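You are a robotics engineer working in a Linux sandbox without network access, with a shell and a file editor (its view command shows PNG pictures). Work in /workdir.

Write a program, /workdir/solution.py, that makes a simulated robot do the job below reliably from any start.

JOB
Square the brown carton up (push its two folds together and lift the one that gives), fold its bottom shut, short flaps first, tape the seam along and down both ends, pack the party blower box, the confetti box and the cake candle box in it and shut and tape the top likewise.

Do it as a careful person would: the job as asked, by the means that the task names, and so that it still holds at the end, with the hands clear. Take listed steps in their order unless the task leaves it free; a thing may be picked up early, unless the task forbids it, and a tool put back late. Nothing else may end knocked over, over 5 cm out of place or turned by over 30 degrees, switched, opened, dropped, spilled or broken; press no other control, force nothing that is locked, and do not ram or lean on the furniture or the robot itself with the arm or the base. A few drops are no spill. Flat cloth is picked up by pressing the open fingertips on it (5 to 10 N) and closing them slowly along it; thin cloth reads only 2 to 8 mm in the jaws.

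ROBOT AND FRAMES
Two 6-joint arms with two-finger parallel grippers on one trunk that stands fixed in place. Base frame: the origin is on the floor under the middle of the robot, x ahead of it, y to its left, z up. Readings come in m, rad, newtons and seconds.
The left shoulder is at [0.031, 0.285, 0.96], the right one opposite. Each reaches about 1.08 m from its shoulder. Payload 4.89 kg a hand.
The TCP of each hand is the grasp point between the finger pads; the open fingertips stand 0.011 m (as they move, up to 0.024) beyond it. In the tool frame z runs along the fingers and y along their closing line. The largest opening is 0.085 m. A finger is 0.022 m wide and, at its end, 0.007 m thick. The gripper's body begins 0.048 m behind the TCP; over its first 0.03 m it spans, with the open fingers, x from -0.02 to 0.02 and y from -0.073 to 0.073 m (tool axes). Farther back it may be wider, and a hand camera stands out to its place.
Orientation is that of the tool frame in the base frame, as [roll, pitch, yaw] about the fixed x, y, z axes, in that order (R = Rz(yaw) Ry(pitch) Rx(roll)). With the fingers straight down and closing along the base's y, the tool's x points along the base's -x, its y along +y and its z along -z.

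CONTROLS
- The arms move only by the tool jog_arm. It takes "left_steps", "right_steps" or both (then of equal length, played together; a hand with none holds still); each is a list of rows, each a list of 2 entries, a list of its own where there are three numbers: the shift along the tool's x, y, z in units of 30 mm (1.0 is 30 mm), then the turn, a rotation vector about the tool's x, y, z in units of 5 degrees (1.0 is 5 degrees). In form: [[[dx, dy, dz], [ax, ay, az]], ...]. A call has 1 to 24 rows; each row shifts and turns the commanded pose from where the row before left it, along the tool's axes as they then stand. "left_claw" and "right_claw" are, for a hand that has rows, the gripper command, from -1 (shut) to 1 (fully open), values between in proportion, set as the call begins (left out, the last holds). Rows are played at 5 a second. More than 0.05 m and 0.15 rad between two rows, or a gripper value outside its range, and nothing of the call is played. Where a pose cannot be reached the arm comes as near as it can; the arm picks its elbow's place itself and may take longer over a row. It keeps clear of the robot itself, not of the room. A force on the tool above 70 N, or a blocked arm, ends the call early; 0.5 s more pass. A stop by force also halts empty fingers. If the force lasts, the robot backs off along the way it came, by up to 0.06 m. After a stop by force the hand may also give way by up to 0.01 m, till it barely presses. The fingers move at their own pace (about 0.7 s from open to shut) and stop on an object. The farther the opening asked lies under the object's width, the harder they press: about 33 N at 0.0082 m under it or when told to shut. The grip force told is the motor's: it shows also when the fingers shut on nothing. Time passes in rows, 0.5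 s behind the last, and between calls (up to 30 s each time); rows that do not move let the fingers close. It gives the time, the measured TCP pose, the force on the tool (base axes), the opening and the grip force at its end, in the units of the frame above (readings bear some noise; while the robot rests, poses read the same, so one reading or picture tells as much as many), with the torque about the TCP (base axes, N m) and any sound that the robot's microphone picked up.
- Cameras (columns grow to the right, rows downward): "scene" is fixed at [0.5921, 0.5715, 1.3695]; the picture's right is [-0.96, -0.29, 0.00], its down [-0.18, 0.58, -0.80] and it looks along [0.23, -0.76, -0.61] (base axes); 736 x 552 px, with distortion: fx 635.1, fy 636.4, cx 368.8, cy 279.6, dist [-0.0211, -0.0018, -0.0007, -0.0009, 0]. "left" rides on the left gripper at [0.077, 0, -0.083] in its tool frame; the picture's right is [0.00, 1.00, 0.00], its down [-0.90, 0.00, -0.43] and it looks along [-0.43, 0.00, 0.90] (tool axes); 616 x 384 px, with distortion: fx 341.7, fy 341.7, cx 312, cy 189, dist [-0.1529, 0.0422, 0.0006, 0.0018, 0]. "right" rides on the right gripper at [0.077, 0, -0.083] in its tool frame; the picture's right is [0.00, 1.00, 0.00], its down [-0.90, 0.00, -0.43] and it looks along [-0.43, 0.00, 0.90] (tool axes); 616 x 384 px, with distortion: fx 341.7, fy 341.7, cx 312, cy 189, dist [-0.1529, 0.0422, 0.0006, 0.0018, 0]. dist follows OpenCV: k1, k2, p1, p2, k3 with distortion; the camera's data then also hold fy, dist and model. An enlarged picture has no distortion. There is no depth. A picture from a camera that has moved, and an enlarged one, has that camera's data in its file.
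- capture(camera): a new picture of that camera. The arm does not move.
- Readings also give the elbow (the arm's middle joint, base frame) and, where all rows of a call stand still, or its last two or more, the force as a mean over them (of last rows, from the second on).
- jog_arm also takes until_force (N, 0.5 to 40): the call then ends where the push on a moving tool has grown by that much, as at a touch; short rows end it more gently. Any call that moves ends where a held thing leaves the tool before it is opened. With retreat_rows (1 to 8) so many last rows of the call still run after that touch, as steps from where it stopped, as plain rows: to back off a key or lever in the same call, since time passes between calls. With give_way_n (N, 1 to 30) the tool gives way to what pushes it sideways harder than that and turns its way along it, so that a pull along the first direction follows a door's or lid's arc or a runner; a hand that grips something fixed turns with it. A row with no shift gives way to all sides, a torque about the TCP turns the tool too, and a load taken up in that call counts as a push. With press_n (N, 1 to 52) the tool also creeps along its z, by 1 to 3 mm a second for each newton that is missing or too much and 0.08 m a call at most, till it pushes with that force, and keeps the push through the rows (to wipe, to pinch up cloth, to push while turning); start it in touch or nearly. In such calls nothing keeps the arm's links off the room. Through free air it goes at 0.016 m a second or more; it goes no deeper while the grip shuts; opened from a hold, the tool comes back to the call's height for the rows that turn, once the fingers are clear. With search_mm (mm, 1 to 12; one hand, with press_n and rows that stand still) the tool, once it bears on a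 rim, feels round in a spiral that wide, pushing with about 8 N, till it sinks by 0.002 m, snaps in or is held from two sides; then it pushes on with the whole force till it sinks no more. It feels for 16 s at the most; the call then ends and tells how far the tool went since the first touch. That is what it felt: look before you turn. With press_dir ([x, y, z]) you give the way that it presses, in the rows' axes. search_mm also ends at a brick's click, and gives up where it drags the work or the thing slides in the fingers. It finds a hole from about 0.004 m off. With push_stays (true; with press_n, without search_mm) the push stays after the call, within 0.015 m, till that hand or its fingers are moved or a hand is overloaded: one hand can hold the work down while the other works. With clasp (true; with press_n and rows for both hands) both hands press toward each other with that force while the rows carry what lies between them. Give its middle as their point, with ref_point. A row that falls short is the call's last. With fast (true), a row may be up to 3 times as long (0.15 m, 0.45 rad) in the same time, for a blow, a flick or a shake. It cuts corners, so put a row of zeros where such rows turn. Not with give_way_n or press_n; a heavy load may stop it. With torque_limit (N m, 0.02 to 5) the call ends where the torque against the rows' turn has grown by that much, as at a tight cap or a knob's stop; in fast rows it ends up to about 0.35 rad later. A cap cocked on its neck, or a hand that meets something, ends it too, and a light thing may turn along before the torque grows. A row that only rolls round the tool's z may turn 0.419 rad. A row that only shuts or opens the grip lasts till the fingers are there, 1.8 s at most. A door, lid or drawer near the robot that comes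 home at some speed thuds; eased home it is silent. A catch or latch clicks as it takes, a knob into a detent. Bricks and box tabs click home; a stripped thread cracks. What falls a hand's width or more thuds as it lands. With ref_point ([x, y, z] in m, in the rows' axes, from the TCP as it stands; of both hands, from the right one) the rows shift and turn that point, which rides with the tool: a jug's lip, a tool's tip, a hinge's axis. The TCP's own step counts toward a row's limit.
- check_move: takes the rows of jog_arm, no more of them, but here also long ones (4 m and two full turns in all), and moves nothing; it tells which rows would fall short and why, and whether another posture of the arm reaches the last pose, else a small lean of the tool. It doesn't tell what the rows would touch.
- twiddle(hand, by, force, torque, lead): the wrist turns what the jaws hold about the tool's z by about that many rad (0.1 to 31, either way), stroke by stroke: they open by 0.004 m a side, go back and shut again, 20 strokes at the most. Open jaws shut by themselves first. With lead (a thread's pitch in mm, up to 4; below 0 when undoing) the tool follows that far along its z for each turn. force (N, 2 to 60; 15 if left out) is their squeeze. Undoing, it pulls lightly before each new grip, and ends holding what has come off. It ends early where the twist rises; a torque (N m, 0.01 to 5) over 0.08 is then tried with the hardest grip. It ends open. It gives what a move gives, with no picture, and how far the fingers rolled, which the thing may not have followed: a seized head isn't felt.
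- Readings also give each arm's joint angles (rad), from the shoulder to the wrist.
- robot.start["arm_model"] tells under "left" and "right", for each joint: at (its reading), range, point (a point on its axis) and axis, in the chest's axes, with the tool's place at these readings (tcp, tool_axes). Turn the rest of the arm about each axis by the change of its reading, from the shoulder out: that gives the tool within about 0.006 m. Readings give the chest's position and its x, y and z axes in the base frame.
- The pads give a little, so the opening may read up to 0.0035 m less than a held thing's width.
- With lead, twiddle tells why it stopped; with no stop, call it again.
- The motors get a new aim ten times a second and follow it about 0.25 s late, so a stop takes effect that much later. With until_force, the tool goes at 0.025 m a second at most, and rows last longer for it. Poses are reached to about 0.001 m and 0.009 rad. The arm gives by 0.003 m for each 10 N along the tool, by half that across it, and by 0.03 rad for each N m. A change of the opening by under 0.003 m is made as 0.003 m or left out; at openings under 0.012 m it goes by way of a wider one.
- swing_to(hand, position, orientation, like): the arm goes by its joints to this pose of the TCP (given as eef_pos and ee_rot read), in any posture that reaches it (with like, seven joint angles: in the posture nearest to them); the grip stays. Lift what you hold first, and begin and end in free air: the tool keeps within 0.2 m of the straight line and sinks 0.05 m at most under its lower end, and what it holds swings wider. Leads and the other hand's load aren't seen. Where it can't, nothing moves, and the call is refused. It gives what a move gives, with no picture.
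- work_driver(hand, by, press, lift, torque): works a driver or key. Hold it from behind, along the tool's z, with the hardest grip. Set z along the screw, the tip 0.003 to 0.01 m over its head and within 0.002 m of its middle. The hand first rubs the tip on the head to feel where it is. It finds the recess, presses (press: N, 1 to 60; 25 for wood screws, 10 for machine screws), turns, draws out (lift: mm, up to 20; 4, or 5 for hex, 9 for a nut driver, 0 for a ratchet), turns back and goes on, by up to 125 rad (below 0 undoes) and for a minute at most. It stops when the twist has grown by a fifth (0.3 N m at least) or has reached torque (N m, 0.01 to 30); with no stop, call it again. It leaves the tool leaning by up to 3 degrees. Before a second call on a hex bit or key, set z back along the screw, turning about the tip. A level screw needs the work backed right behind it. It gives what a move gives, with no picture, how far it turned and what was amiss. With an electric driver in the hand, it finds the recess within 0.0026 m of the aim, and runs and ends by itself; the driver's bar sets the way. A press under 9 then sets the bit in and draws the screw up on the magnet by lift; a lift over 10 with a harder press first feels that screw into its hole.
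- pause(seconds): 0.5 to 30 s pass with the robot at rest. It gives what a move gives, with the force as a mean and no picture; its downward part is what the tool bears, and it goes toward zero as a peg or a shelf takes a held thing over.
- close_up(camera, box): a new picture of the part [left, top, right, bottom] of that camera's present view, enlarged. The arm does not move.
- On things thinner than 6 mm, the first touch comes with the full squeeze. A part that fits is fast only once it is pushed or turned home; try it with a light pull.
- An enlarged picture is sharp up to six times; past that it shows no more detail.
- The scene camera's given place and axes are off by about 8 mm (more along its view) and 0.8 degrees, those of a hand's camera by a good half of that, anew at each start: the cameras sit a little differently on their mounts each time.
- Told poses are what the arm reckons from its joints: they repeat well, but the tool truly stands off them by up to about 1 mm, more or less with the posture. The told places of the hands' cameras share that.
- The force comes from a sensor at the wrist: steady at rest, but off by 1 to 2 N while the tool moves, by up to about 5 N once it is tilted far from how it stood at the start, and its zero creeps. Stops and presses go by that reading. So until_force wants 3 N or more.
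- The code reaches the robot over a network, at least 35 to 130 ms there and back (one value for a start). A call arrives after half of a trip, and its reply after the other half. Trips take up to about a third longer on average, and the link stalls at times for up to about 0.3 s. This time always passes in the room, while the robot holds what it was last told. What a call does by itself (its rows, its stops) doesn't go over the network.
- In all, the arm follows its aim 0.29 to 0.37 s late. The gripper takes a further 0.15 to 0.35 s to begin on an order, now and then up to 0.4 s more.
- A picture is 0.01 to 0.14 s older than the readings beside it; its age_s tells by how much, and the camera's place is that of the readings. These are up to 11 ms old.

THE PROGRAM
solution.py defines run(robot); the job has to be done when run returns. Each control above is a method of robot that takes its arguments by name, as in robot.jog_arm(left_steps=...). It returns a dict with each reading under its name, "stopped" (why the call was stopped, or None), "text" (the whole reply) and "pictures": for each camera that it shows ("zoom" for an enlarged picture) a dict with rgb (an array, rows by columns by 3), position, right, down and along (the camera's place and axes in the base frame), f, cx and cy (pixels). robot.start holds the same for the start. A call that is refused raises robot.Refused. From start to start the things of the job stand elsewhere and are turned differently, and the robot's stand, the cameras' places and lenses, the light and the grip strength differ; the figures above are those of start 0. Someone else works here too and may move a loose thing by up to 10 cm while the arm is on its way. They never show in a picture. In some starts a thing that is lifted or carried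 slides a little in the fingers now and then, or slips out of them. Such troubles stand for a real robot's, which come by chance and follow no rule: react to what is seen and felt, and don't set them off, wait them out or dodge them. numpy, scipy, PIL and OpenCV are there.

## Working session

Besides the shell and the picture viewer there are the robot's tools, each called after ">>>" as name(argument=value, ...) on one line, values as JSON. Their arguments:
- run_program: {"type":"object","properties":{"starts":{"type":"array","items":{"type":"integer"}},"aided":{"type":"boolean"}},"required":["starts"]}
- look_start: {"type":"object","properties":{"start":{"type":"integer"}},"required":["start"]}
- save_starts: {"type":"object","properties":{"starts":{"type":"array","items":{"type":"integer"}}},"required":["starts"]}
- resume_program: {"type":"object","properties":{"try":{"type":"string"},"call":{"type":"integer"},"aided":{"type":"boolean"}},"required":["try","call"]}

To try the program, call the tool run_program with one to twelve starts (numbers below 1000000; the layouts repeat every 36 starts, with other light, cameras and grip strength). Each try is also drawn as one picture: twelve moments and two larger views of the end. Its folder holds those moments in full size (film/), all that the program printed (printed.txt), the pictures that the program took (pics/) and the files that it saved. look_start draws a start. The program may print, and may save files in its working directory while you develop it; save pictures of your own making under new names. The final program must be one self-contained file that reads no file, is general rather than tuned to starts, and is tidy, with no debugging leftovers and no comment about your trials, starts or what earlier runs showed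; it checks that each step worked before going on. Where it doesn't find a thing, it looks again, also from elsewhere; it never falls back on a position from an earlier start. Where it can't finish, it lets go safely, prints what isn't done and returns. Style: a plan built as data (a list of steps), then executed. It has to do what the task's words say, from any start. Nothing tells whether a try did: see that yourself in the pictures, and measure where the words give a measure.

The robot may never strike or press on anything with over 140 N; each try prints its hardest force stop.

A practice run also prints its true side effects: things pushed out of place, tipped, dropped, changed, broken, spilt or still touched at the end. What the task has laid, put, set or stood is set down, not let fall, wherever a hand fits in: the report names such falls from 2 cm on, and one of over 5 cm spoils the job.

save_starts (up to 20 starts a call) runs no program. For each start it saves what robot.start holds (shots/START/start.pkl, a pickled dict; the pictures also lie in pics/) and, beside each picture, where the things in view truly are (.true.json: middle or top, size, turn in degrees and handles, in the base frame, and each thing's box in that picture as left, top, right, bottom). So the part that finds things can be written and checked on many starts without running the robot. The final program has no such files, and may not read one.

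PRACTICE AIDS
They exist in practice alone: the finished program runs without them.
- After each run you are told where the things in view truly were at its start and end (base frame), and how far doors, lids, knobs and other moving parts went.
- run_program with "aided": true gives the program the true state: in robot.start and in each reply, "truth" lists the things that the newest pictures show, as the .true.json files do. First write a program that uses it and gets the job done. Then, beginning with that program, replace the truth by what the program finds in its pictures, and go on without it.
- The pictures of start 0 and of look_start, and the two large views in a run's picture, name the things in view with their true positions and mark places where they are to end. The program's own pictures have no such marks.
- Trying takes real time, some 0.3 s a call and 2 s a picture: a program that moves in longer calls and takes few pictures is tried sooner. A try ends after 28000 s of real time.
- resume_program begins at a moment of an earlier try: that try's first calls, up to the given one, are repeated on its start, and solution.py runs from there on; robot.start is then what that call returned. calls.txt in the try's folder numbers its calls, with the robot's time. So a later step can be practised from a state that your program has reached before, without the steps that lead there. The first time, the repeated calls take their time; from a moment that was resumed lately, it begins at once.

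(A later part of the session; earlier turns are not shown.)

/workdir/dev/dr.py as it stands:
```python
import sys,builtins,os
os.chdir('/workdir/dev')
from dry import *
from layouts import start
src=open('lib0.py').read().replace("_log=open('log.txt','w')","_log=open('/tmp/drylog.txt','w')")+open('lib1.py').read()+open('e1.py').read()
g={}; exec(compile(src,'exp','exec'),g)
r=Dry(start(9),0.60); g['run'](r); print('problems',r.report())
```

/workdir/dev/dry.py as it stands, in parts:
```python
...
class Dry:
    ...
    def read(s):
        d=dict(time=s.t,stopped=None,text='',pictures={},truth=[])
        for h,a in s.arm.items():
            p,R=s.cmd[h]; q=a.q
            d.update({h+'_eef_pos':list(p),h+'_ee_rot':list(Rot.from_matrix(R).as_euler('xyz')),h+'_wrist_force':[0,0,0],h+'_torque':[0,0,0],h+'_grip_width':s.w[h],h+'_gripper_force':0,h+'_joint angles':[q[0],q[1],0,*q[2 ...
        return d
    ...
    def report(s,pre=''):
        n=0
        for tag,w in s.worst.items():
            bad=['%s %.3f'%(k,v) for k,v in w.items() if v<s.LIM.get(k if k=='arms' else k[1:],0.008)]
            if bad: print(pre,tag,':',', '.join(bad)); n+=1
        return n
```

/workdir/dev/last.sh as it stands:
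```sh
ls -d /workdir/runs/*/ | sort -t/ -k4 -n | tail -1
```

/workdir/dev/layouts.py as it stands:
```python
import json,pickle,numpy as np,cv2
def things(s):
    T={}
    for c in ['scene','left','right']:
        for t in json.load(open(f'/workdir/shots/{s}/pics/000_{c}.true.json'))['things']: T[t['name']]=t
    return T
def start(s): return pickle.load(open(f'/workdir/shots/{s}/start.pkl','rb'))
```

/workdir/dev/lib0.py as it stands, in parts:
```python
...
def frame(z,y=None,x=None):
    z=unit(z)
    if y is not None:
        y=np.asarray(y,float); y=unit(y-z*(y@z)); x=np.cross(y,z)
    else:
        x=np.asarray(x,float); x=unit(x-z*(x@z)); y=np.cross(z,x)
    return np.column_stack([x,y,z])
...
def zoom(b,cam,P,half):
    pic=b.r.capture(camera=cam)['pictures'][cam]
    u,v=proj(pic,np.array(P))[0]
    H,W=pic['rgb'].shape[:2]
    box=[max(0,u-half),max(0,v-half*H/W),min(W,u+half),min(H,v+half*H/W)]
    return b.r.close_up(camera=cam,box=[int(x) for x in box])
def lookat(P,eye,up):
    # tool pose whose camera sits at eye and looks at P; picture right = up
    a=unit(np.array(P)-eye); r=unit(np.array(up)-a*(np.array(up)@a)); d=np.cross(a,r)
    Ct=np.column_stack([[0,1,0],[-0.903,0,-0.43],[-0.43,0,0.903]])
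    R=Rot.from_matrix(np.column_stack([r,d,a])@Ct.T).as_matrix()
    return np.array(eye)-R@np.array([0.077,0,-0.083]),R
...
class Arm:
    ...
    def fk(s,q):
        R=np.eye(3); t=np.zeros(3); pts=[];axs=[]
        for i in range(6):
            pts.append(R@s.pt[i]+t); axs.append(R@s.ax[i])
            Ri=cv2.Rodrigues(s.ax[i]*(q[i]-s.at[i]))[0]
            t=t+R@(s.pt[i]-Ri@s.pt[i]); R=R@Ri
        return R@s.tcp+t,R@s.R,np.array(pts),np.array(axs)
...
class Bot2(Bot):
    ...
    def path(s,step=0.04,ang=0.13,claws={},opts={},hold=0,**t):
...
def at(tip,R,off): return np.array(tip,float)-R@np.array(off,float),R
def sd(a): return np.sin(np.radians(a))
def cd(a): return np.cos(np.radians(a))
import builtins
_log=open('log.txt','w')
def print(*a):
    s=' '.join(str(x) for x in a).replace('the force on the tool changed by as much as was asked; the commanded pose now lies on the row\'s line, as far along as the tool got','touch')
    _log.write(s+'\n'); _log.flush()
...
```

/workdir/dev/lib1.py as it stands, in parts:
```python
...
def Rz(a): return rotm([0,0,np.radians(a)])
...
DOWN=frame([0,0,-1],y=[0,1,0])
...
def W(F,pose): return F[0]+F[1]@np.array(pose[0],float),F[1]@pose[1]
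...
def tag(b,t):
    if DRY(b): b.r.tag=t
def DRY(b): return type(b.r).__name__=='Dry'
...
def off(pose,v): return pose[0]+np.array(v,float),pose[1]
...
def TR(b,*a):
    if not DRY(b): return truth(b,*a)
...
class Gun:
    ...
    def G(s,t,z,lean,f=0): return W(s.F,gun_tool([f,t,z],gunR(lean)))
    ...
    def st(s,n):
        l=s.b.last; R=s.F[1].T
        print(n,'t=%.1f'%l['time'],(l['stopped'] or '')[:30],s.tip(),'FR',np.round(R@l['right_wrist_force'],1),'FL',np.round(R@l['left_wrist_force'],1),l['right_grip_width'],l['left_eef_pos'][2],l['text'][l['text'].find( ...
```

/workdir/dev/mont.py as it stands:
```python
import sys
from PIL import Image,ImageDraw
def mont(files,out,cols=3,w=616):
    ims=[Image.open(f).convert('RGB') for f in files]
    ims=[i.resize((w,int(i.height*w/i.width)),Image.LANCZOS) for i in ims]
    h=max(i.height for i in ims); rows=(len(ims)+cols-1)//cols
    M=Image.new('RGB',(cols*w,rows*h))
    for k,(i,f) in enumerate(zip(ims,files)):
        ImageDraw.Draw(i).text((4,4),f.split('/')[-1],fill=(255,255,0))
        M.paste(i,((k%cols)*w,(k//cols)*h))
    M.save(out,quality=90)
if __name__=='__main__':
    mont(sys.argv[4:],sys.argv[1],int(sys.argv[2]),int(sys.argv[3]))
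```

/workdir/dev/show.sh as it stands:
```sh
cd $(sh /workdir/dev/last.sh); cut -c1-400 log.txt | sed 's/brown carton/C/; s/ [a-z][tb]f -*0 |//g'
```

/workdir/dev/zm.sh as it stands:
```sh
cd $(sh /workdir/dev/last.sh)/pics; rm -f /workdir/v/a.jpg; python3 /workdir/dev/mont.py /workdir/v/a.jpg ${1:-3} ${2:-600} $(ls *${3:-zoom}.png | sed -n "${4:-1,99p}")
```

>>> resume_program(try="028_start9", call=167, aided=true)

```text
start 9: the program ran to its end; ended at 374 s after 18 calls; force stops 0; side effects: parcel gun is still touched; picture: runs/029_start9/film.png
truly, at the start (base frame, m): brown carton middle [0.78, -0.185, 0.742], turned -90.0 degrees; party blower box middle [0.714, 0.096, 0.768], turned -5.0 degrees; brown carton inside top [0.735, -0.185, 0.818], turned -90.0 degrees; confetti box middle [0.719, 0.191, 0.767], turned -1.0 degrees; cake candle box middle [0.709, 0.001, 0.763], turned -5.0 degrees; brown carton back bottom flap middle [0.691, -0.335, 0.751], turned to 0.0 degrees (shut 90.0, open 0.0); brown carton back wall middle [0.78, -0.335, 0.751], turned to 178.0 degrees (shut 90.0, open 0.0); order board middle [0.714, 0.096, 0.745], turned -3.0 degrees; red tape gun middle [0.791, -0.58, 0.769], turned 0.0 degrees; brown carton back top flap middle [0.869, -0.335, 0.751], turned to 0.0 degrees (shut 90.0, open 0.0); brown carton front bottom flap middle [0.691, -0.185, 0.742], turned to 0.0 degrees (shut 90.0, open 0.0); brown carton left bottom flap middle [0.695, -0.15, 0.748], turned to 0.0 degrees (shut 90.0, open 0.0); brown carton left wall middle [0.78, -0.15, 0.748], turned to 2.0 degrees (shut 90.0, open 0.0); brown carton front top flap middle [0.869, -0.185, 0.742], turned to 0.0 degrees (shut 90.0,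 open 0.0); brown carton left top flap middle [0.865, -0.15, 0.748], turned to 0.0 degrees (shut 90.0, open 0.0)
truly, at the end (base frame, m): brown carton middle [0.713, -0.285, 0.866], turned -30.0 degrees; party blower box middle [0.714, 0.096, 0.768], turned -5.0 degrees; brown carton inside top [0.751, -0.219, 0.911], turned -30.0 degrees; confetti box middle [0.719, 0.191, 0.767], turned -1.0 degrees; cake candle box middle [0.709, 0.001, 0.763], turned -5.0 degrees; red tape gun middle [0.778, -0.238, 1.12], turned -93.0 degrees; brown carton back bottom flap middle [0.776, -0.188, 0.917], turned to 90.5 degrees (shut 90.0, open 0.0); brown carton back wall middle [0.795, -0.155, 0.866], turned to 92.5 degrees (shut 90.0, open 0.0); brown carton left bottom flap middle [0.689, -0.185, 0.908], turned to 98.5 degrees (shut 90.0, open 0.0); brown carton front bottom flap middle [0.732, -0.252, 0.917], turned to 90.5 degrees (shut 90.0, open 0.0); brown carton left wall middle [0.657, -0.165, 0.866], turned to 87.5 degrees (shut 90.0, open 0.0); brown carton back top flap middle [0.794, -0.155, 0.778], turned to 0.3 degrees (shut 90.0, open 0.0); brown carton left top flap middle [0.657, -0.165, 0.782], turned to 0.9 degrees (shut 90.0, open 0.0); order board middle [0.714, 0.096, 0.745], turned -3.0 degrees; carton leaflet middle [1.08, -0.26, 0.873], turned -90.0 degrees; blue party t-shirt middle [1.083, 0.119, 0.772], its own corners (two of the hem, then the upper outer ends) [[1.004, 0.115, 0.741], [1.076, 0.123, 0.741], [1.132, 0.021, 0.741], [1.028, 0.196, 0.741]], the middle of its top edge [1.167, 0.097, 0.745], 20% lying open
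truly, parts that move: brown carton back bottom flap turns from 90 (shut) to 0 (open) degrees: 0 at the start, 0 to 90.6 on the way, 90.5 at the end; brown carton back wall turns from 90 (shut) to 0 (open) degrees: 178 at the start, 92.5 to 178 on the way, 92.5 at the end; brown carton back top flap turns from 90 (shut) to 0 (open) degrees: 0 at the start, 0 to 0.3 on the way, 0.3 at the end; brown carton front bottom flap turns from 90 (shut) to 0 (open) degrees: 0 at the start, 0 to 90.5 on the way, 90.5 at the end; brown carton left bottom flap turns from 90 (shut) to 0 (open) degrees: 0 at the start, 0 to 98.5 on the way, 98.5 at the end; brown carton left wall turns from 90 (shut) to 0 (open) degrees: 2 at the start, 2 to 87.5 on the way, 87.5 at the end; brown carton front top flap turns from 90 (shut) to 0 (open) degrees: 0 at the start, 0 to 0 on the way, 0 at the end; brown carton left top flap turns from 90 (shut) to 0 (open) degrees: 0 at the start, 0 to 0.9 on the way, 0.9 at the end
```

```bash
sh /workdir/dev/show.sh; sh /workdir/dev/zm.sh 2 736 zoom
```

```text
z t=362.5  [0.0007 0.0204 0.1913] FR [ 0.2 -1.9  9.3] FL [-2.6 -1.9  7.8] 0.0227 0.9408 
l t=364.1  [0.0003 0.0205 0.1913] FR [-0.2 -2.1  9.6] FL [-2.3 -0.8 -1.4] 0.0227 0.9765 
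  T: bbf 90 | C [0.713, -0.286, 0.866] yaw -30.0 tilt 90 | bw 92 | fbf 90 | lbf 98 | ltf 1 | lw 88 | rbf 98 | red tape gun [0.778, -0.238, 1.072] yaw -78.0 tilt 90 | rtf 1 | rw 88
l t=366.9  [0.0004 0.0208 0.1913] FR [-0.5 -1.6  9.7] FL [0.7 0.3 0.1] 0.0227 1.0044 
up t=368.6  [0.0004 0.02   0.1942] FR [ 0.1 -0.3 -3.4] FL [0.9 0.1 0.6] 0.0227 1.004 
  T: bbf 90 | C [0.713, -0.285, 0.866] yaw -30.0 tilt 90 | bw 92 | fbf 90 | lbf 98 | ltf 1 | lw 88 | rbf 98 | red tape gun [0.779, -0.238, 1.075] yaw -93.0 tilt 90
up t=370.6  [0.0009 0.0205 0.2092] FR [-0.  -0.6 -3.2] FL [1.  0.  0.7] 0.0227 1.004 
  T: bbf 90 | C [0.713, -0.285, 0.866] yaw -30.0 tilt 90 | bw 92 | fbf 90 | lbf 98 | ltf 1 | lw 88 | rbf 98 | red tape gun [0.779, -0.238, 1.09] yaw -92.0 tilt 90
up t=373.2  [0.0007 0.0211 0.2387] FR [ 0.1 -0.8 -3.6] FL [ 0.7 -0.   0.7] 0.0227 1.004 
  T: bbf 90 | C [0.713, -0.285, 0.866] yaw -30.0 tilt 90 | bw 92 | fbf 90 | lbf 98 | ltf 1 | lw 88 | rbf 98 | red tape gun [0.778, -0.238, 1.12] yaw -94.0 tilt 90
time: 373.2
left_eef_pos: [0.7769, -0.1021, 1.004]
left_ee_rot: [2.942, 0.716, 1.277]
left_wrist_force: [0.4, 0.6, 0.7]
left_mean force: [0.42, 0.79, 0.72]
left_torque: [0.0, 0.08, -0.06]
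left_grip_width: 0.05
left_gripper_force: 0.1
left_joint angles: [0.297, 0.826, 0.0, 0.981, 2.07, 0.874, -1.396]
left_elbow: [0.3561, 0.3219, 1.248]
right_eef_pos: [0.7637, -0.2264, 1.1737]
right_ee_rot: [3.141, 0.785, -2.098]
right_wrist_force: [0.7, -0.3, -3.6]
right_mean force: [0.45, -0.31, -3.46]
right_torque: [0.0, 0.27, 0.11]
right_grip_width: 0.0227
right_gripper_force: 37.4
right_joint angles: [-0.145, 0.293, 0.0, 1.422, 2.073, 0.855, -1.054]
right_elbow: [0.1831, -0.4311, 1.3669]
right joints allow a turn about the tool's z of: [4.014, -1.92]
chest position: [0.0002, -0.0001, 0.9599]
chest axes: [[1.0, 0.0, -0.0001], [0.0, 1.0, 0.0], [0.0001, 0.0, 1.0]]
```

View /workdir/v/a.jpg

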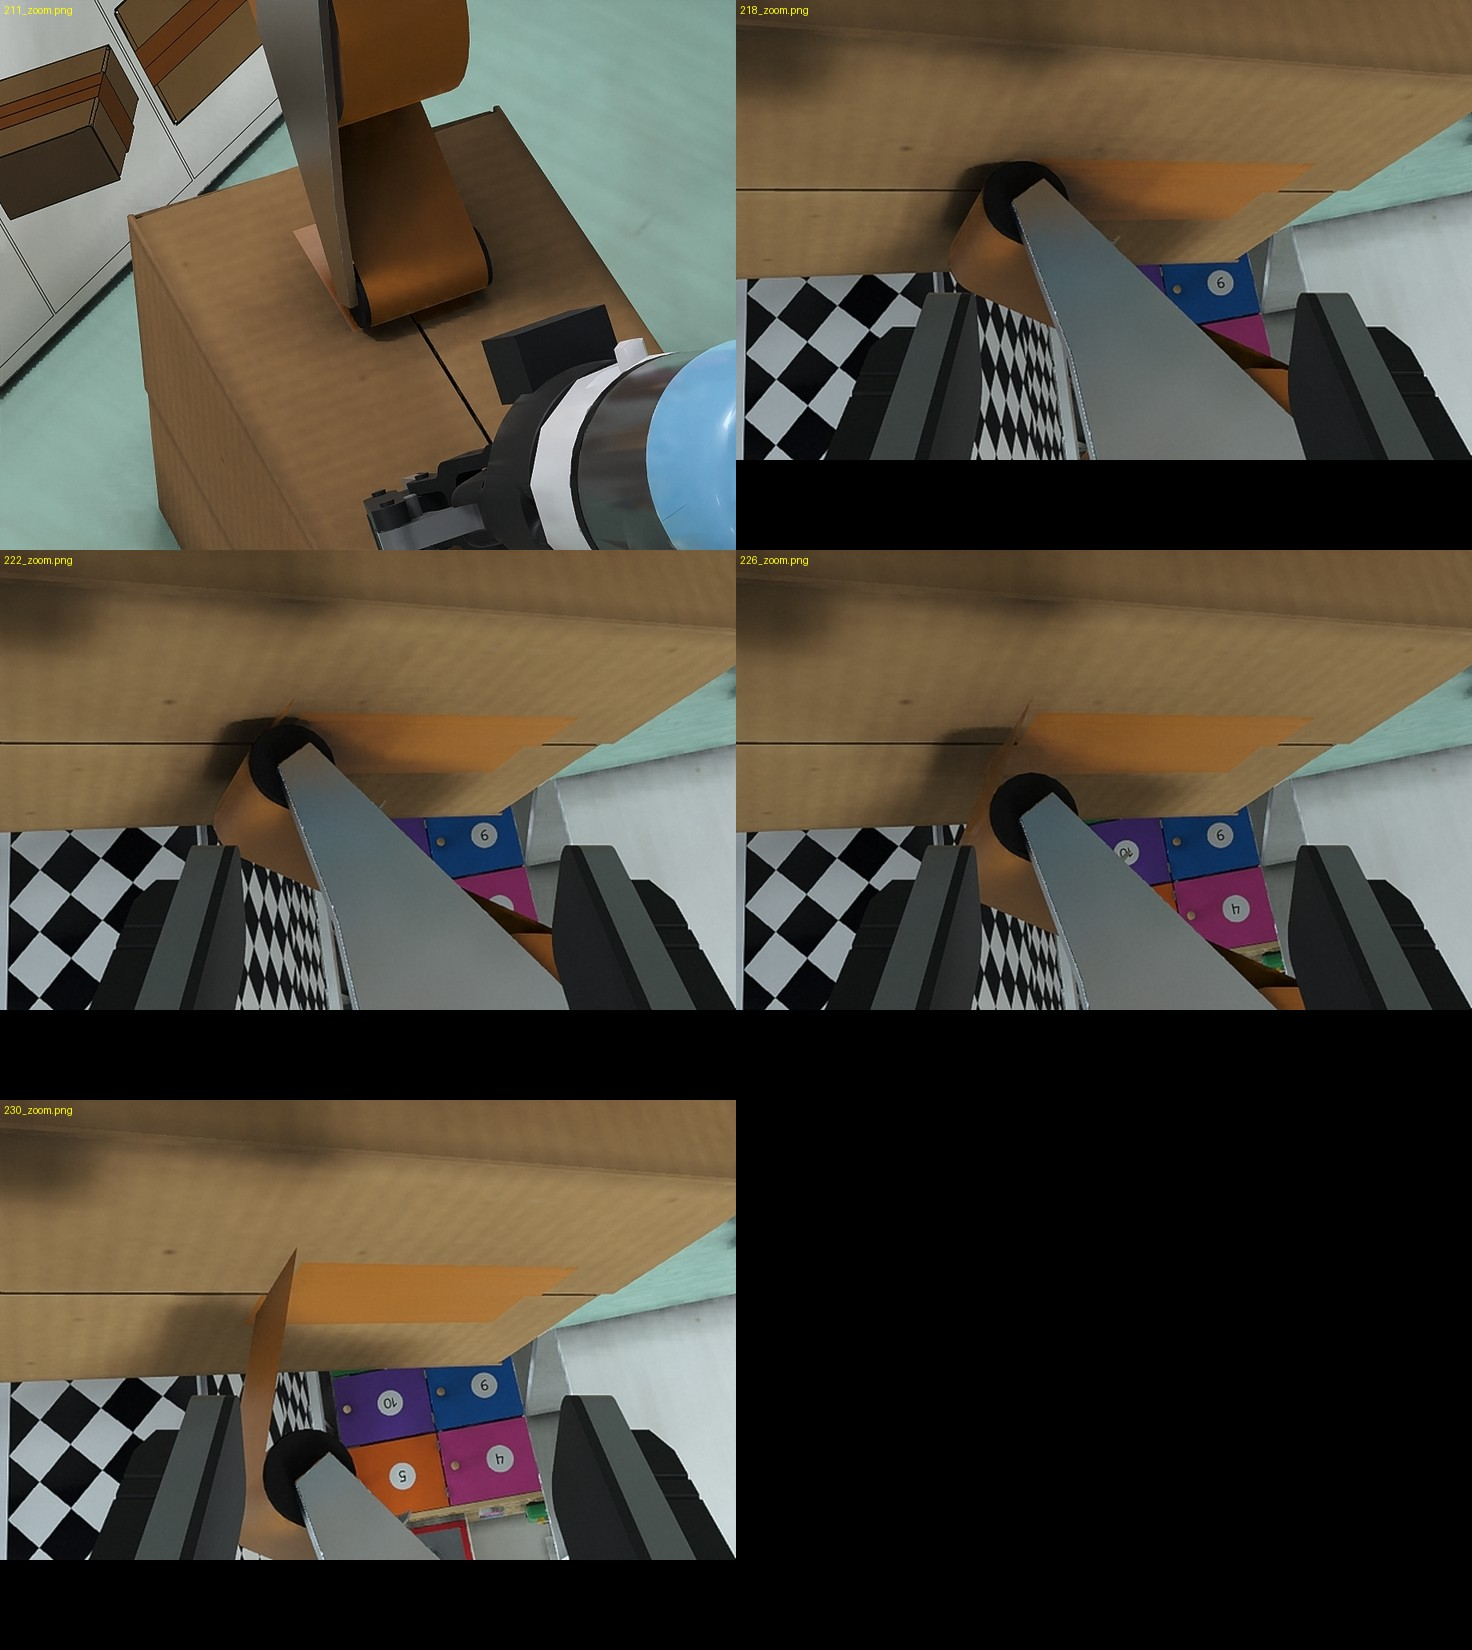

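```bash
cd /workdir/dev; cat ../runs/029_start9/calls.txt | sed -n 166,175p; cat > e1.py <<'EOF'
def run(robot):
    b=Bot2(robot)
    F=(np.array([0.753,-0.221,0.74]),Rz(60)); g=Gun(b,F); G=g.G; st=g.st
    def Z_(half=70):
        if not DRY(b): zoom(b,'scene',W(F,([0,0.11,0.15],DOWN))[0],half)
    if DRY(b): b.path(right=[G(-0.2,0.3,0),G(0.02,0.19,0)])
    def H(z): return W(F,at([0.06,-0.03,0.179+z+0.006],frame([-sd(40),0,-cd(40)],x=[1,0,0]),[0,0,0.024]))
    tag(b,'hold')
    b.path(left=H(0.04),claws=dict(left=-1)); b.path(left=H(-0.006),step=0.01,hold=2); st('l')
    tag(b,'tape')
    b.path(right=G(0.02,0.188,0),hold=1)
    b.path(right=[G(0.06,0.188,20),G(0.11,0.188,45)],step=0.008,hold=1); st('end'); Z_()
    for a in(30,60,90):
        b.path(right=G(0.1135+0.009*sd(a),0.179+0.009*cd(a),45+a/6),step=0.004,hold=1); st('edge')
    Z_()
    for z in(0.165,0.145,0.125):
        b.path(right=G(0.1225,z,60),step=0.005,hold=1); st('wall')
    Z_()
    for lean in(50,45,40,35,30):
        b.path(right=G(0.1235,0.125,lean),hold=1); st('lean %d'%lean)
    Z_(); TR(b)
    b.path(right=G(0.17,0.14,40),step=0.01,hold=1); st('off'); Z_()
EOF
python3 dr.py; cat lib0.py lib1.py e1.py > ../solution.py
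```

```text
166 359.3 s capture
167 359.4 s close_up
168 362.5 s jog_arm
169 364.1 s jog_arm
170 364.1 s capture
171 366.9 s jog_arm
172 367.0 s capture
173 367.1 s close_up
174 368.6 s jog_arm
175 368.7 s capture
  : rik -0.040, relb 0.035
 hold : lik -0.370, lelb 0.035, ltab -0.018
 tape : lik -0.312, lelb 0.035, ltab -0.014
problems 3
```

```bash
cd /workdir/dev; cat > dr.py <<'EOF'
import sys,builtins,os
os.chdir('/workdir/dev')
from dry import *
from layouts import start
src=open('lib0.py').read().replace("_log=open('log.txt','w')","_log=open('/tmp/drylog.txt','w')")+open('lib1.py').read()+open('e1.py').read()
g={}; exec(compile(src,'exp','exec'),g)
r=Dry(start(9),0.60)
if len(sys.argv)>1:
    for h,a in zip(('left','right'),sys.argv[1:]):
        r.arm[h].q=np.array(eval(a))[[0,1,3,4,5,6]]; r.cmd[h]=r.arm[h].fk(r.arm[h].q)[:2]
    r.start.update(r.read())
g['run'](r); print('problems',r.report())
EOF
sed -i '/if DRY(b): b.path(right=\[G(-0.2,0.3,0)/d' e1.py; python3 dr.py "[0.297,0.826,0,0.981,2.07,0.874,-1.396]" "[-0.145,0.293,0,1.422,2.073,0.855,-1.054]";  cat lib0.py lib1.py e1.py > ../solution.py
```

```text
 hold : lik -0.370, ljump -0.055, lelb 0.035, ltab -0.018
 tape : lik -0.312, lelb 0.035, ltab -0.014
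problems 2
```

```bash
cd /workdir/dev; sed -i 's/frame(\[-sd(40),0,-cd(40)\],x=\[1,0,0\])/frame([-0.55,-0.7,-1],x=[1,0,0])/' e1.py; python3 dr.py "[0.297,0.826,0,0.981,2.07,0.874,-1.396]" "[-0.145,0.293,0,1.422,2.073,0.855,-1.054]";  cat lib0.py lib1.py e1.py > ../solution.py
```

```text
problems 0
```

>>> resume_program(try="029_start9", call=171, aided=true)

```text
start 9: the program ran to its end; ended at 401 s after 28 calls; force stops 0; side effects: party carton back bottom is still touched; parcel gun is still touched; picture: runs/030_start9/film.png
truly, at the start (base frame, m): brown carton middle [0.78, -0.185, 0.742], turned -90.0 degrees; party blower box middle [0.714, 0.096, 0.768], turned -5.0 degrees; brown carton inside top [0.735, -0.185, 0.818], turned -90.0 degrees; confetti box middle [0.719, 0.191, 0.767], turned -1.0 degrees; cake candle box middle [0.709, 0.001, 0.763], turned -5.0 degrees; brown carton back bottom flap middle [0.691, -0.335, 0.751], turned to 0.0 degrees (shut 90.0, open 0.0); brown carton back wall middle [0.78, -0.335, 0.751], turned to 178.0 degrees (shut 90.0, open 0.0); order board middle [0.714, 0.096, 0.745], turned -3.0 degrees; red tape gun middle [0.791, -0.58, 0.769], turned 0.0 degrees; brown carton back top flap middle [0.869, -0.335, 0.751], turned to 0.0 degrees (shut 90.0, open 0.0); brown carton front bottom flap middle [0.691, -0.185, 0.742], turned to 0.0 degrees (shut 90.0, open 0.0); brown carton left bottom flap middle [0.695, -0.15, 0.748], turned to 0.0 degrees (shut 90.0, open 0.0); brown carton left wall middle [0.78, -0.15, 0.748], turned to 2.0 degrees (shut 90.0, open 0.0); brown carton front top flap middle [0.869, -0.185, 0.742], turned to 0.0 degrees (shut 90.0, open 0.0); brown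 carton left top flap middle [0.865, -0.15, 0.748], turned to 0.0 degrees (shut 90.0, open 0.0)
truly, at the end (base frame, m): brown carton middle [0.722, -0.292, 0.866], turned -27.0 degrees; party blower box middle [0.714, 0.096, 0.768], turned -5.0 degrees; brown carton inside top [0.757, -0.224, 0.911], turned -27.0 degrees; confetti box middle [0.719, 0.191, 0.767], turned -1.0 degrees; cake candle box middle [0.709, 0.001, 0.763], turned -5.0 degrees; brown carton back bottom flap middle [0.78, -0.192, 0.917], turned to 90.5 degrees (shut 90.0, open 0.0); brown carton back wall middle [0.797, -0.158, 0.866], turned to 92.4 degrees (shut 90.0, open 0.0); red tape gun middle [0.56, -0.113, 1.014], turned -31.0 degrees; brown carton right bottom flap middle [0.827, -0.257, 0.908], turned to 98.5 degrees (shut 90.0, open 0.0); brown carton front bottom flap middle [0.74, -0.258, 0.917], turned to 90.5 degrees (shut 90.0, open 0.0); brown carton left bottom flap middle [0.693, -0.193, 0.908], turned to 98.4 degrees (shut 90.0, open 0.0); brown carton right wall middle [0.86, -0.276, 0.866], turned to 87.6 degrees (shut 90.0, open 0.0); brown carton left wall middle [0.66, -0.174, 0.866], turned to 87.6 degrees (shut 90.0, open 0.0); brown carton back top flap middle [0.797, -0.158, 0.778], turned to 0.4 degrees (shut 90.0, open 0.0); brown carton left top flap middle [0.661, -0.174, 0.782], turned to 0.8 degrees (shut 90.0, open 0.0); carton leaflet middle [1.08, -0.26, 0.873], turned -90.0 degrees
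truly, parts that move: brown carton back bottom flap turns from 90 (shut) to 0 (open) degrees: 0 at the start, 0 to 90.6 on the way, 90.5 at the end; brown carton back wall turns from 90 (shut) to 0 (open) degrees: 178 at the start, 92.4 to 178 on the way, 92.4 at the end; brown carton back top flap turns from 90 (shut) to 0 (open) degrees: 0 at the start, 0 to 0.8 on the way, 0.4 at the end; brown carton front bottom flap turns from 90 (shut) to 0 (open) degrees: 0 at the start, 0 to 90.5 on the way, 90.5 at the end; brown carton left bottom flap turns from 90 (shut) to 0 (open) degrees: 0 at the start, 0 to 98.5 on the way, 98.4 at the end; brown carton left wall turns from 90 (shut) to 0 (open) degrees: 2 at the start, 2 to 87.6 on the way, 87.6 at the end; brown carton front top flap turns from 90 (shut) to 0 (open) degrees: 0 at the start, 0 to 1.8 on the way, 1 at the end; brown carton left top flap turns from 90 (shut) to 0 (open) degrees: 0 at the start, 0 to 0.9 on the way, 0.8 at the end
```

```bash
sh /workdir/dev/show.sh; sh /workdir/dev/zm.sh 3 600 zoom
```

```text
l t=370.8  [0.0005 0.0207 0.1911] FR [-0.2 -1.6  9. ] FL [0.4 2.9 6.7] 0.0227 0.9415 
end t=379.8  [0.0004 0.1054 0.1888] FR [-0.9 -0.7  4.1] FL [0.  2.8 6.9] 0.0227 0.9415 
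edge t=382.3  [-0.0009  0.1132  0.1881] FR [-0.5 -0.3  4.7] FL [0.1 2.7 6.8] 0.0227 0.9415 
edge t=384.5  [-0.0005  0.1253  0.1744] FR [-0.7  3.  -2.7] FL [-0.4 -1.1  7.3] 0.0227 0.9412 
edge t=386.6  [-0.0003  0.1246  0.1715] FR [-0.7  2.5 -2.6] FL [-0.8 -1.2  7.5] 0.0227 0.9412 
wall t=388.4  [-0.0003  0.1245  0.1577] FR [-0.7  2.2 -3.2] FL [-0.5 -1.1  7.5] 0.0227 0.9412 
wall t=390.1  [-0.001   0.1244  0.1381] FR [-1.   2.8 -3. ] FL [-0.7 -1.4  7.7] 0.0227 0.9412 
wall t=391.8  [-0.0003  0.1243  0.1178] FR [-0.4  3.5 -2.4] FL [-0.6 -1.2  7.7] 0.0227 0.9412 
lean 50 t=393.4  [-0.0005  0.1239  0.1191] FR [-0.8  2.1 -2.9] FL [-0.3 -1.5  7.6] 0.0227 0.9412 
lean 45 t=394.5  [-0.0003  0.1237  0.1191] FR [-0.6  2.1 -3.6] FL [-0.4 -1.1  7.8] 0.0227 0.9412 
lean 40 t=395.6  [-0.0004  0.1239  0.1189] FR [-0.   2.3 -4.1] FL [-0.7 -1.7  7.6] 0.0227 0.9412 
lean 35 t=396.7  [0.0007 0.1252 0.1209] FR [-0.7  6.  -0.7] FL [-0.2 -3.   7.3] 0.0227 0.9412 
lean 30 t=397.8  [0.0005 0.1262 0.1222] FR [-0.5  7.3  0.7] FL [ 0.2 -4.2  7.3] 0.0227 0.9412 
  T: bbf 90 | C [0.723, -0.292, 0.866] yaw -27.0 tilt 90 | bw 92 | fbf 90 | ftf 1 | lbf 98 | ltf 1 | lw 88 | rbf 98 | red tape gun [0.62, -0.147, 1.009] yaw -31.0 tilt 89 | rw 88
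off t=400.7  [-0.0009  0.1689  0.1345] FR [-0.5 -0.2 -3.4] FL [-0.2 -2.7  7.3] 0.0227 0.9412 
```

View /workdir/v/a.jpg

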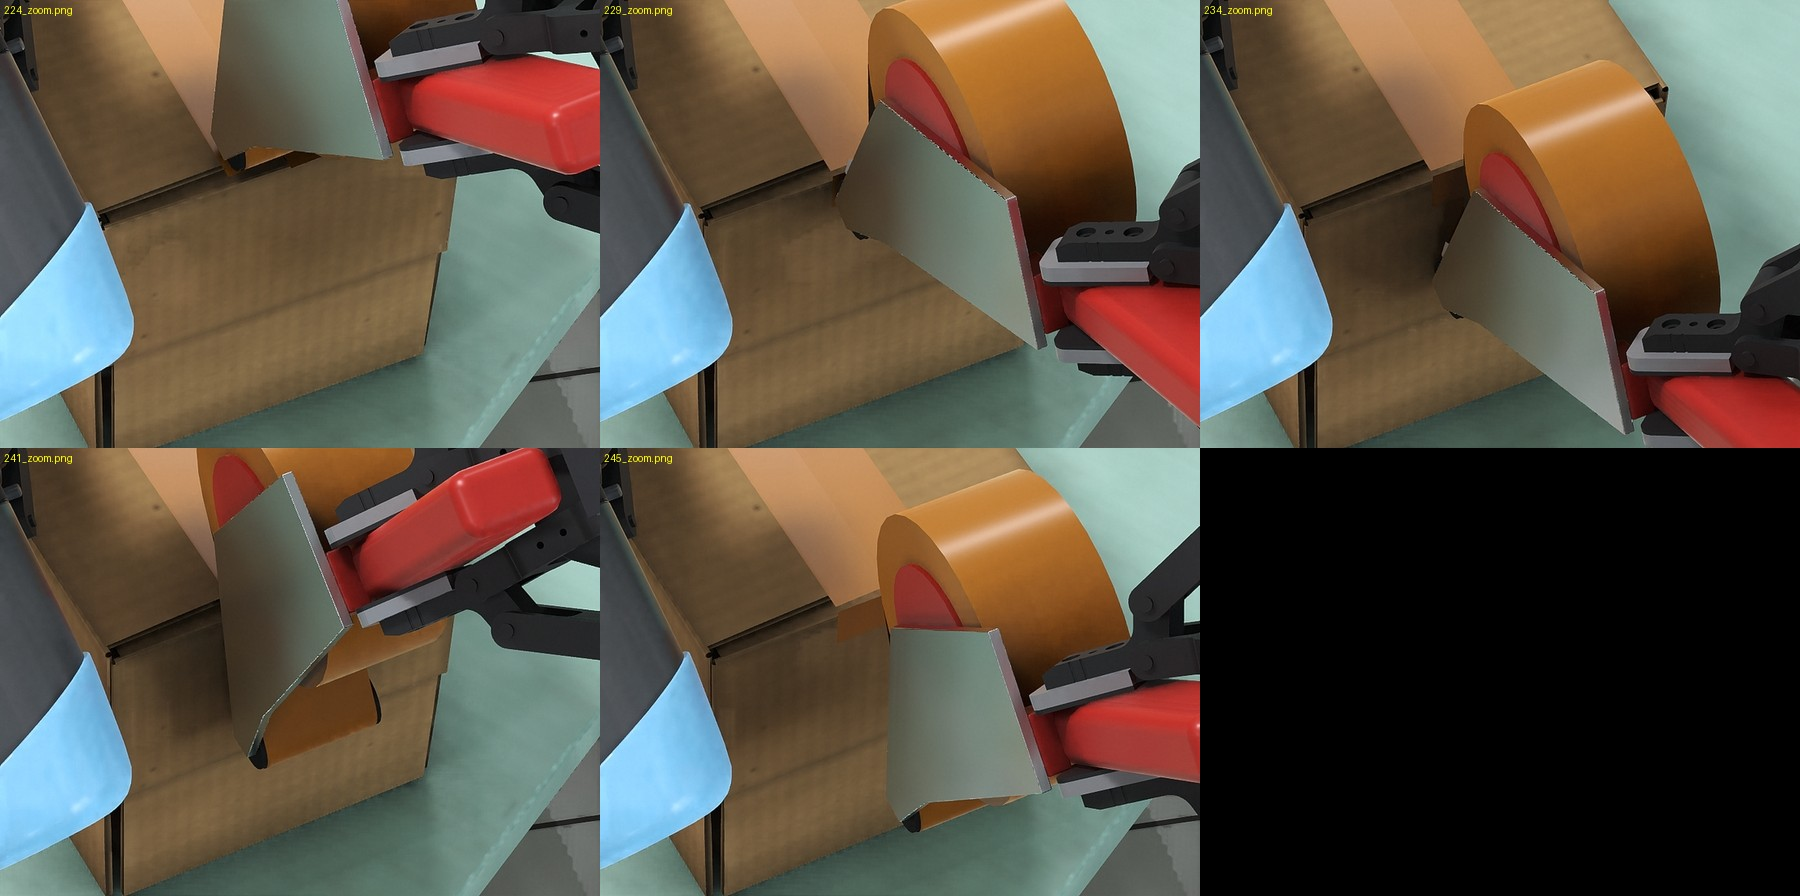

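```bash
cd /workdir/dev; tail -1 ../runs/030_start9/calls.txt; grep -n -i "sound\|heard" -r ../runs/030_start9/*.txt | head; cat > e1.py <<'EOF'
def run(robot):
    b=Bot2(robot)
    F=(np.array([0.759,-0.225,0.74]),Rz(63)); g=Gun(b,F); G=g.G; st=g.st
    def P(*v): return F[0]+F[1]@np.array(v)
    b.path(right=[G(0.2,0.25,20),G(0.1,0.3,0,-0.15)])
    b.path(left=off(b.cmd['left'],[0,0.05,0.06]))
    b.path(left=lookat(P(0,0.113,0.165),P(0.2,0.15,0.25),F[1]@[0,-1,0])); zoom(b,'left',P(0,0.113,0.165),70)
    b.path(left=lookat(P(0,0.113,0.165),P(0.1,0.3,0.27),F[1]@[1,-0.3,0])); zoom(b,'left',P(0,0.113,0.165),90)
    zoom(b,'scene',P(0,0.113,0.165),50)
    zoom(b,'scene',P(0,0.0,0.165),90)
EOF
cat lib0.py lib1.py e1.py > ../solution.py
```

```text
199 400.9 s close_up
```

>>> resume_program(try="030_start9", call=199, aided=true)

```text
start 9: the program ran to its end; ended at 410 s after 12 calls; force stops 0; side effects: parcel gun is still touched; picture: runs/031_start9/film.png
truly, at the start (base frame, m): brown carton middle [0.78, -0.185, 0.742], turned -90.0 degrees; party blower box middle [0.714, 0.096, 0.768], turned -5.0 degrees; brown carton inside top [0.735, -0.185, 0.818], turned -90.0 degrees; confetti box middle [0.719, 0.191, 0.767], turned -1.0 degrees; cake candle box middle [0.709, 0.001, 0.763], turned -5.0 degrees; brown carton back bottom flap middle [0.691, -0.335, 0.751], turned to 0.0 degrees (shut 90.0, open 0.0); brown carton back wall middle [0.78, -0.335, 0.751], turned to 178.0 degrees (shut 90.0, open 0.0); order board middle [0.714, 0.096, 0.745], turned -3.0 degrees; red tape gun middle [0.791, -0.58, 0.769], turned 0.0 degrees; brown carton back top flap middle [0.869, -0.335, 0.751], turned to 0.0 degrees (shut 90.0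, open 0.0); brown carton front bottom flap middle [0.691, -0.185, 0.742], turned to 0.0 degrees (shut 90.0, open 0.0); brown carton left bottom flap middle [0.695, -0.15, 0.748], turned to 0.0 degrees (shut 90.0, open 0.0); brown carton left wall middle [0.78, -0.15, 0.748], turned to 2.0 degrees (shut 90.0, open 0.0); brown carton front top flap middle [0.869, -0.185, 0.742], turned to 0.0 degrees (shut 90.0, open 0.0); brown carton left top flap middle [0.865, -0.15, 0.748], turned to 0.0 degrees (shut 90.0, open 0.0)
truly, at the end (base frame, m): brown carton middle [0.723, -0.289, 0.866], turned -26.0 degrees; party blower box middle [0.714, 0.096, 0.768], turned -5.0 degrees; brown carton inside top [0.757, -0.22, 0.911], turned -26.0 degrees; confetti box middle [0.719, 0.191, 0.767], turned -1.0 degrees; cake candle box middle [0.709, 0.001, 0.763], turned -5.0 degrees; red tape gun middle [0.646, -0.339, 1.18], turned -122.0 degrees; brown carton left bottom flap middle [0.693, -0.19, 0.908], turned to 98.4 degrees (shut 90.0, open 0.0); brown carton left wall middle [0.659, -0.171, 0.866], turned to 87.6 degrees (shut 90.0, open 0.0); brown carton back bottom flap middle [0.78, -0.188, 0.917], turned to 90.5 degrees (shut 90.0, open 0.0); brown carton front bottom flap middle [0.74, -0.254, 0.917], turned to 90.5 degrees (shut 90.0, open 0.0); brown carton left top flap middle [0.66, -0.172, 0.782], turned to 0.8 degrees (shut 90.0, open 0.0); brown carton back wall middle [0.796, -0.154, 0.866], turned to 92.4 degrees (shut 90.0, open 0.0); brown carton right bottom flap middle [0.827, -0.253, 0.908], turned to 98.5 degrees (shut 90.0, open 0.0); brown carton back top flap middle [0.796, -0.154, 0.778], turned to 0.5 degrees (shut 90.0, open 0.0); brown carton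 front top flap middle [0.723, -0.288, 0.778], turned to 1.0 degrees (shut 90.0, open 0.0); order board middle [0.714, 0.096, 0.745], turned -3.0 degrees
truly, parts that move: brown carton back bottom flap turns from 90 (shut) to 0 (open) degrees: 0 at the start, 0 to 90.6 on the way, 90.5 at the end; brown carton back wall turns from 90 (shut) to 0 (open) degrees: 178 at the start, 92.4 to 178 on the way, 92.4 at the end; brown carton back top flap turns from 90 (shut) to 0 (open) degrees: 0 at the start, 0 to 0.8 on the way, 0.5 at the end; brown carton front bottom flap turns from 90 (shut) to 0 (open) degrees: 0 at the start, 0 to 90.5 on the way, 90.5 at the end; brown carton left bottom flap turns from 90 (shut) to 0 (open) degrees: 0 at the start, 0 to 98.5 on the way, 98.4 at the end; brown carton left wall turns from 90 (shut) to 0 (open) degrees: 2 at the start, 2 to 87.6 on the way, 87.6 at the end; brown carton front top flap turns from 90 (shut) to 0 (open) degrees: 0 at the start, 0 to 1 on the way, 1 at the end; brown carton left top flap turns from 90 (shut) to 0 (open) degrees: 0 at the start, 0 to 0.9 on the way, 0.8 at the end
```

```bash
sh /workdir/dev/zm.sh 2 700 zoom '2,9p'
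```

```text
(no output)
```

View /workdir/v/a.jpg

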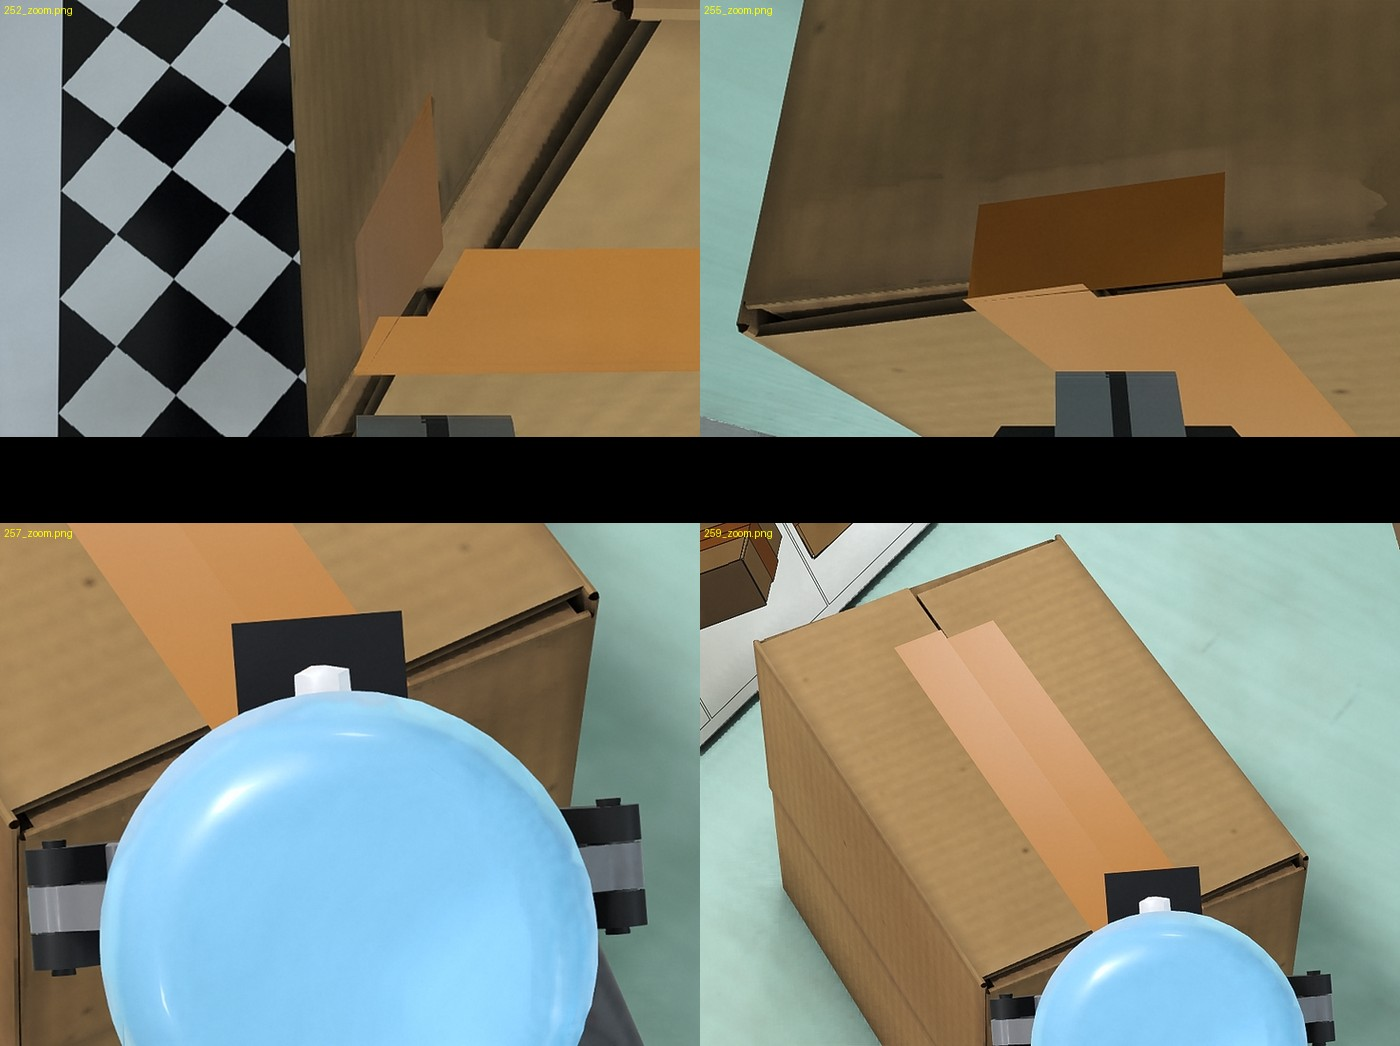

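```bash
cd /workdir/dev; sed -n 135,150p ../runs/027_start9/calls.txt; cat > e1.py <<'EOF'
def run(robot):
    b=Bot2(robot)
    F=(np.array([0.753,-0.221,0.74]),Rz(60)); g=Gun(b,F); G=g.G; st=g.st
    def P(*v): return F[0]+F[1]@np.array(v)
    b.path(left=off(b.cmd['left'],[0,0,-0.004]),hold=2); st('l')
    for lean,t in((0,-0.1245),(0,-0.120),(-20,-0.1245),(-20,-0.120)):
        tag(b,str(lean))
        b.path(right=G(-0.14,0.125,lean),hold=1); st('pre')
        b.path(right=G(t,0.125,lean),step=0.005,hold=3); st('press')
        b.path(right=G(t,0.15,lean),step=0.005,hold=2); st('roll'); TR(b,'right')
        b.path(right=[G(-0.14,0.17,lean),G(-0.14,0.23,5)])
        if not DRY(b): zoom(b,'scene',P(0,-0.12,0.2),60)
EOF
python3 dr.py "[0.61,0.75,0,1.38,2.84,1.63,0.07]" "[-0.25,0.83,0,0.65,1.75,0.82,-1.18]";  cat lib0.py lib1.py e1.py > ../solution.py
```

```text
135 306.1 s jog_arm
136 308.7 s jog_arm
137 309.8 s jog_arm
138 311.7 s jog_arm
139 314.2 s jog_arm
140 315.4 s jog_arm
141 321.0 s jog_arm
142 326.5 s jog_arm
143 330.8 s jog_arm
144 330.9 s capture
145 332.8 s jog_arm
146 335.3 s jog_arm
147 336.8 s jog_arm
148 336.9 s capture
149 338.2 s jog_arm
150 339.8 s jog_arm
 -20 : relb 0.200
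problems 1
```

```bash
cd /workdir/dev; sed -i 's/(-20,/(-17,/g' e1.py; cat lib0.py lib1.py e1.py > ../solution.py
```

```text
(no output)
```

>>> resume_program(try="027_start9", call=145, aided=true)

```text
start 9: the program ran to its end; ended at 366 s after 29 calls; force stops 0; side effects: party carton back bottom is still touched; party carton front bottom is still touched; parcel gun is still touched; picture: runs/032_start9/film.png
truly, at the start (base frame, m): brown carton middle [0.78, -0.185, 0.742], turned -90.0 degrees; party blower box middle [0.714, 0.096, 0.768], turned -5.0 degrees; brown carton inside top [0.735, -0.185, 0.818], turned -90.0 degrees; confetti box middle [0.719, 0.191, 0.767], turned -1.0 degrees; cake candle box middle [0.709, 0.001, 0.763], turned -5.0 degrees; brown carton back bottom flap middle [0.691, -0.335, 0.751], turned to 0.0 degrees (shut 90.0, open 0.0); brown carton back wall middle [0.78, -0.335, 0.751], turned to 178.0 degrees (shut 90.0, open 0.0); order board middle [0.714, 0.096, 0.745], turned -3.0 degrees; red tape gun middle [0.791, -0.58, 0.769], turned 0.0 degrees; brown carton back top flap middle [0.869, -0.335, 0.751], turned to 0.0 degrees (shut 90.0, open 0.0); brown carton front bottom flap middle [0.691, -0.185, 0.742], turned to 0.0 degrees (shut 90.0, open 0.0); brown carton left bottom flap middle [0.695, -0.15, 0.748], turned to 0.0 degrees (shut 90.0, open 0.0); brown carton left wall middle [0.78, -0.15, 0.748], turned to 2.0 degrees (shut 90.0, open 0.0); brown carton front top flap middle [0.869, -0.185, 0.742], turned to 0.0 degrees (shut 90.0, open 0.0); brown carton left top flap middle [0.865, -0.15, 0.748], turned to 0.0 degrees (shut 90.0, open 0.0)
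truly, at the end (base frame, m): brown carton middle [0.713, -0.286, 0.866], turned -30.0 degrees; party blower box middle [0.714, 0.096, 0.768], turned -5.0 degrees; brown carton inside top [0.751, -0.219, 0.911], turned -30.0 degrees; confetti box middle [0.719, 0.191, 0.767], turned -1.0 degrees; cake candle box middle [0.709, 0.001, 0.763], turned -5.0 degrees; brown carton left bottom flap middle [0.688, -0.185, 0.908], turned to 98.5 degrees (shut 90.0, open 0.0); brown carton left wall middle [0.657, -0.165, 0.866], turned to 87.5 degrees (shut 90.0, open 0.0); red tape gun middle [0.906, -0.312, 1.115], turned -35.0 degrees; brown carton back bottom flap middle [0.775, -0.189, 0.917], turned to 90.5 degrees (shut 90.0, open 0.0); brown carton front bottom flap middle [0.732, -0.253, 0.917], turned to 90.5 degrees (shut 90.0, open 0.0); brown carton back wall middle [0.794, -0.156, 0.866], turned to 92.5 degrees (shut 90.0, open 0.0); brown carton right bottom flap middle [0.819, -0.256, 0.908], turned to 98.5 degrees (shut 90.0, open 0.0); brown carton left top flap middle [0.657, -0.165, 0.782], turned to 0.9 degrees (shut 90.0, open 0.0); brown carton back top flap middle [0.794, -0.156, 0.778], turned to 0.0 degrees (shut 90.0, open 0.0); brown carton right wall middle [0.851, -0.276, 0.866], turned to 87.5 degrees (shut 90.0, open 0.0); brown carton right top flap middle [0.85, -0.276, 0.782], turned to 0.8 degrees (shut 90.0, open 0.0)
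truly, parts that move: brown carton back bottom flap turns from 90 (shut) to 0 (open) degrees: 0 at the start, 0 to 90.5 on the way, 90.5 at the end; brown carton back wall turns from 90 (shut) to 0 (open) degrees: 178 at the start, 92.4 to 178 on the way, 92.5 at the end; brown carton back top flap turns from 90 (shut) to 0 (open) degrees: 0 at the start, -0.2 to 0.2 on the way, 0 at the end; brown carton front bottom flap turns from 90 (shut) to 0 (open) degrees: 0 at the start, 0 to 90.5 on the way, 90.5 at the end; brown carton left bottom flap turns from 90 (shut) to 0 (open) degrees: 0 at the start, 0 to 98.5 on the way, 98.5 at the end; brown carton left wall turns from 90 (shut) to 0 (open) degrees: 2 at the start, 2 to 87.6 on the way, 87.5 at the end; brown carton front top flap turns from 90 (shut) to 0 (open) degrees: 0 at the start, 0 to 2.3 on the way, 1.9 at the end; brown carton left top flap turns from 90 (shut) to 0 (open) degrees: 0 at the start, 0 to 0.9 on the way, 0.9 at the end
```

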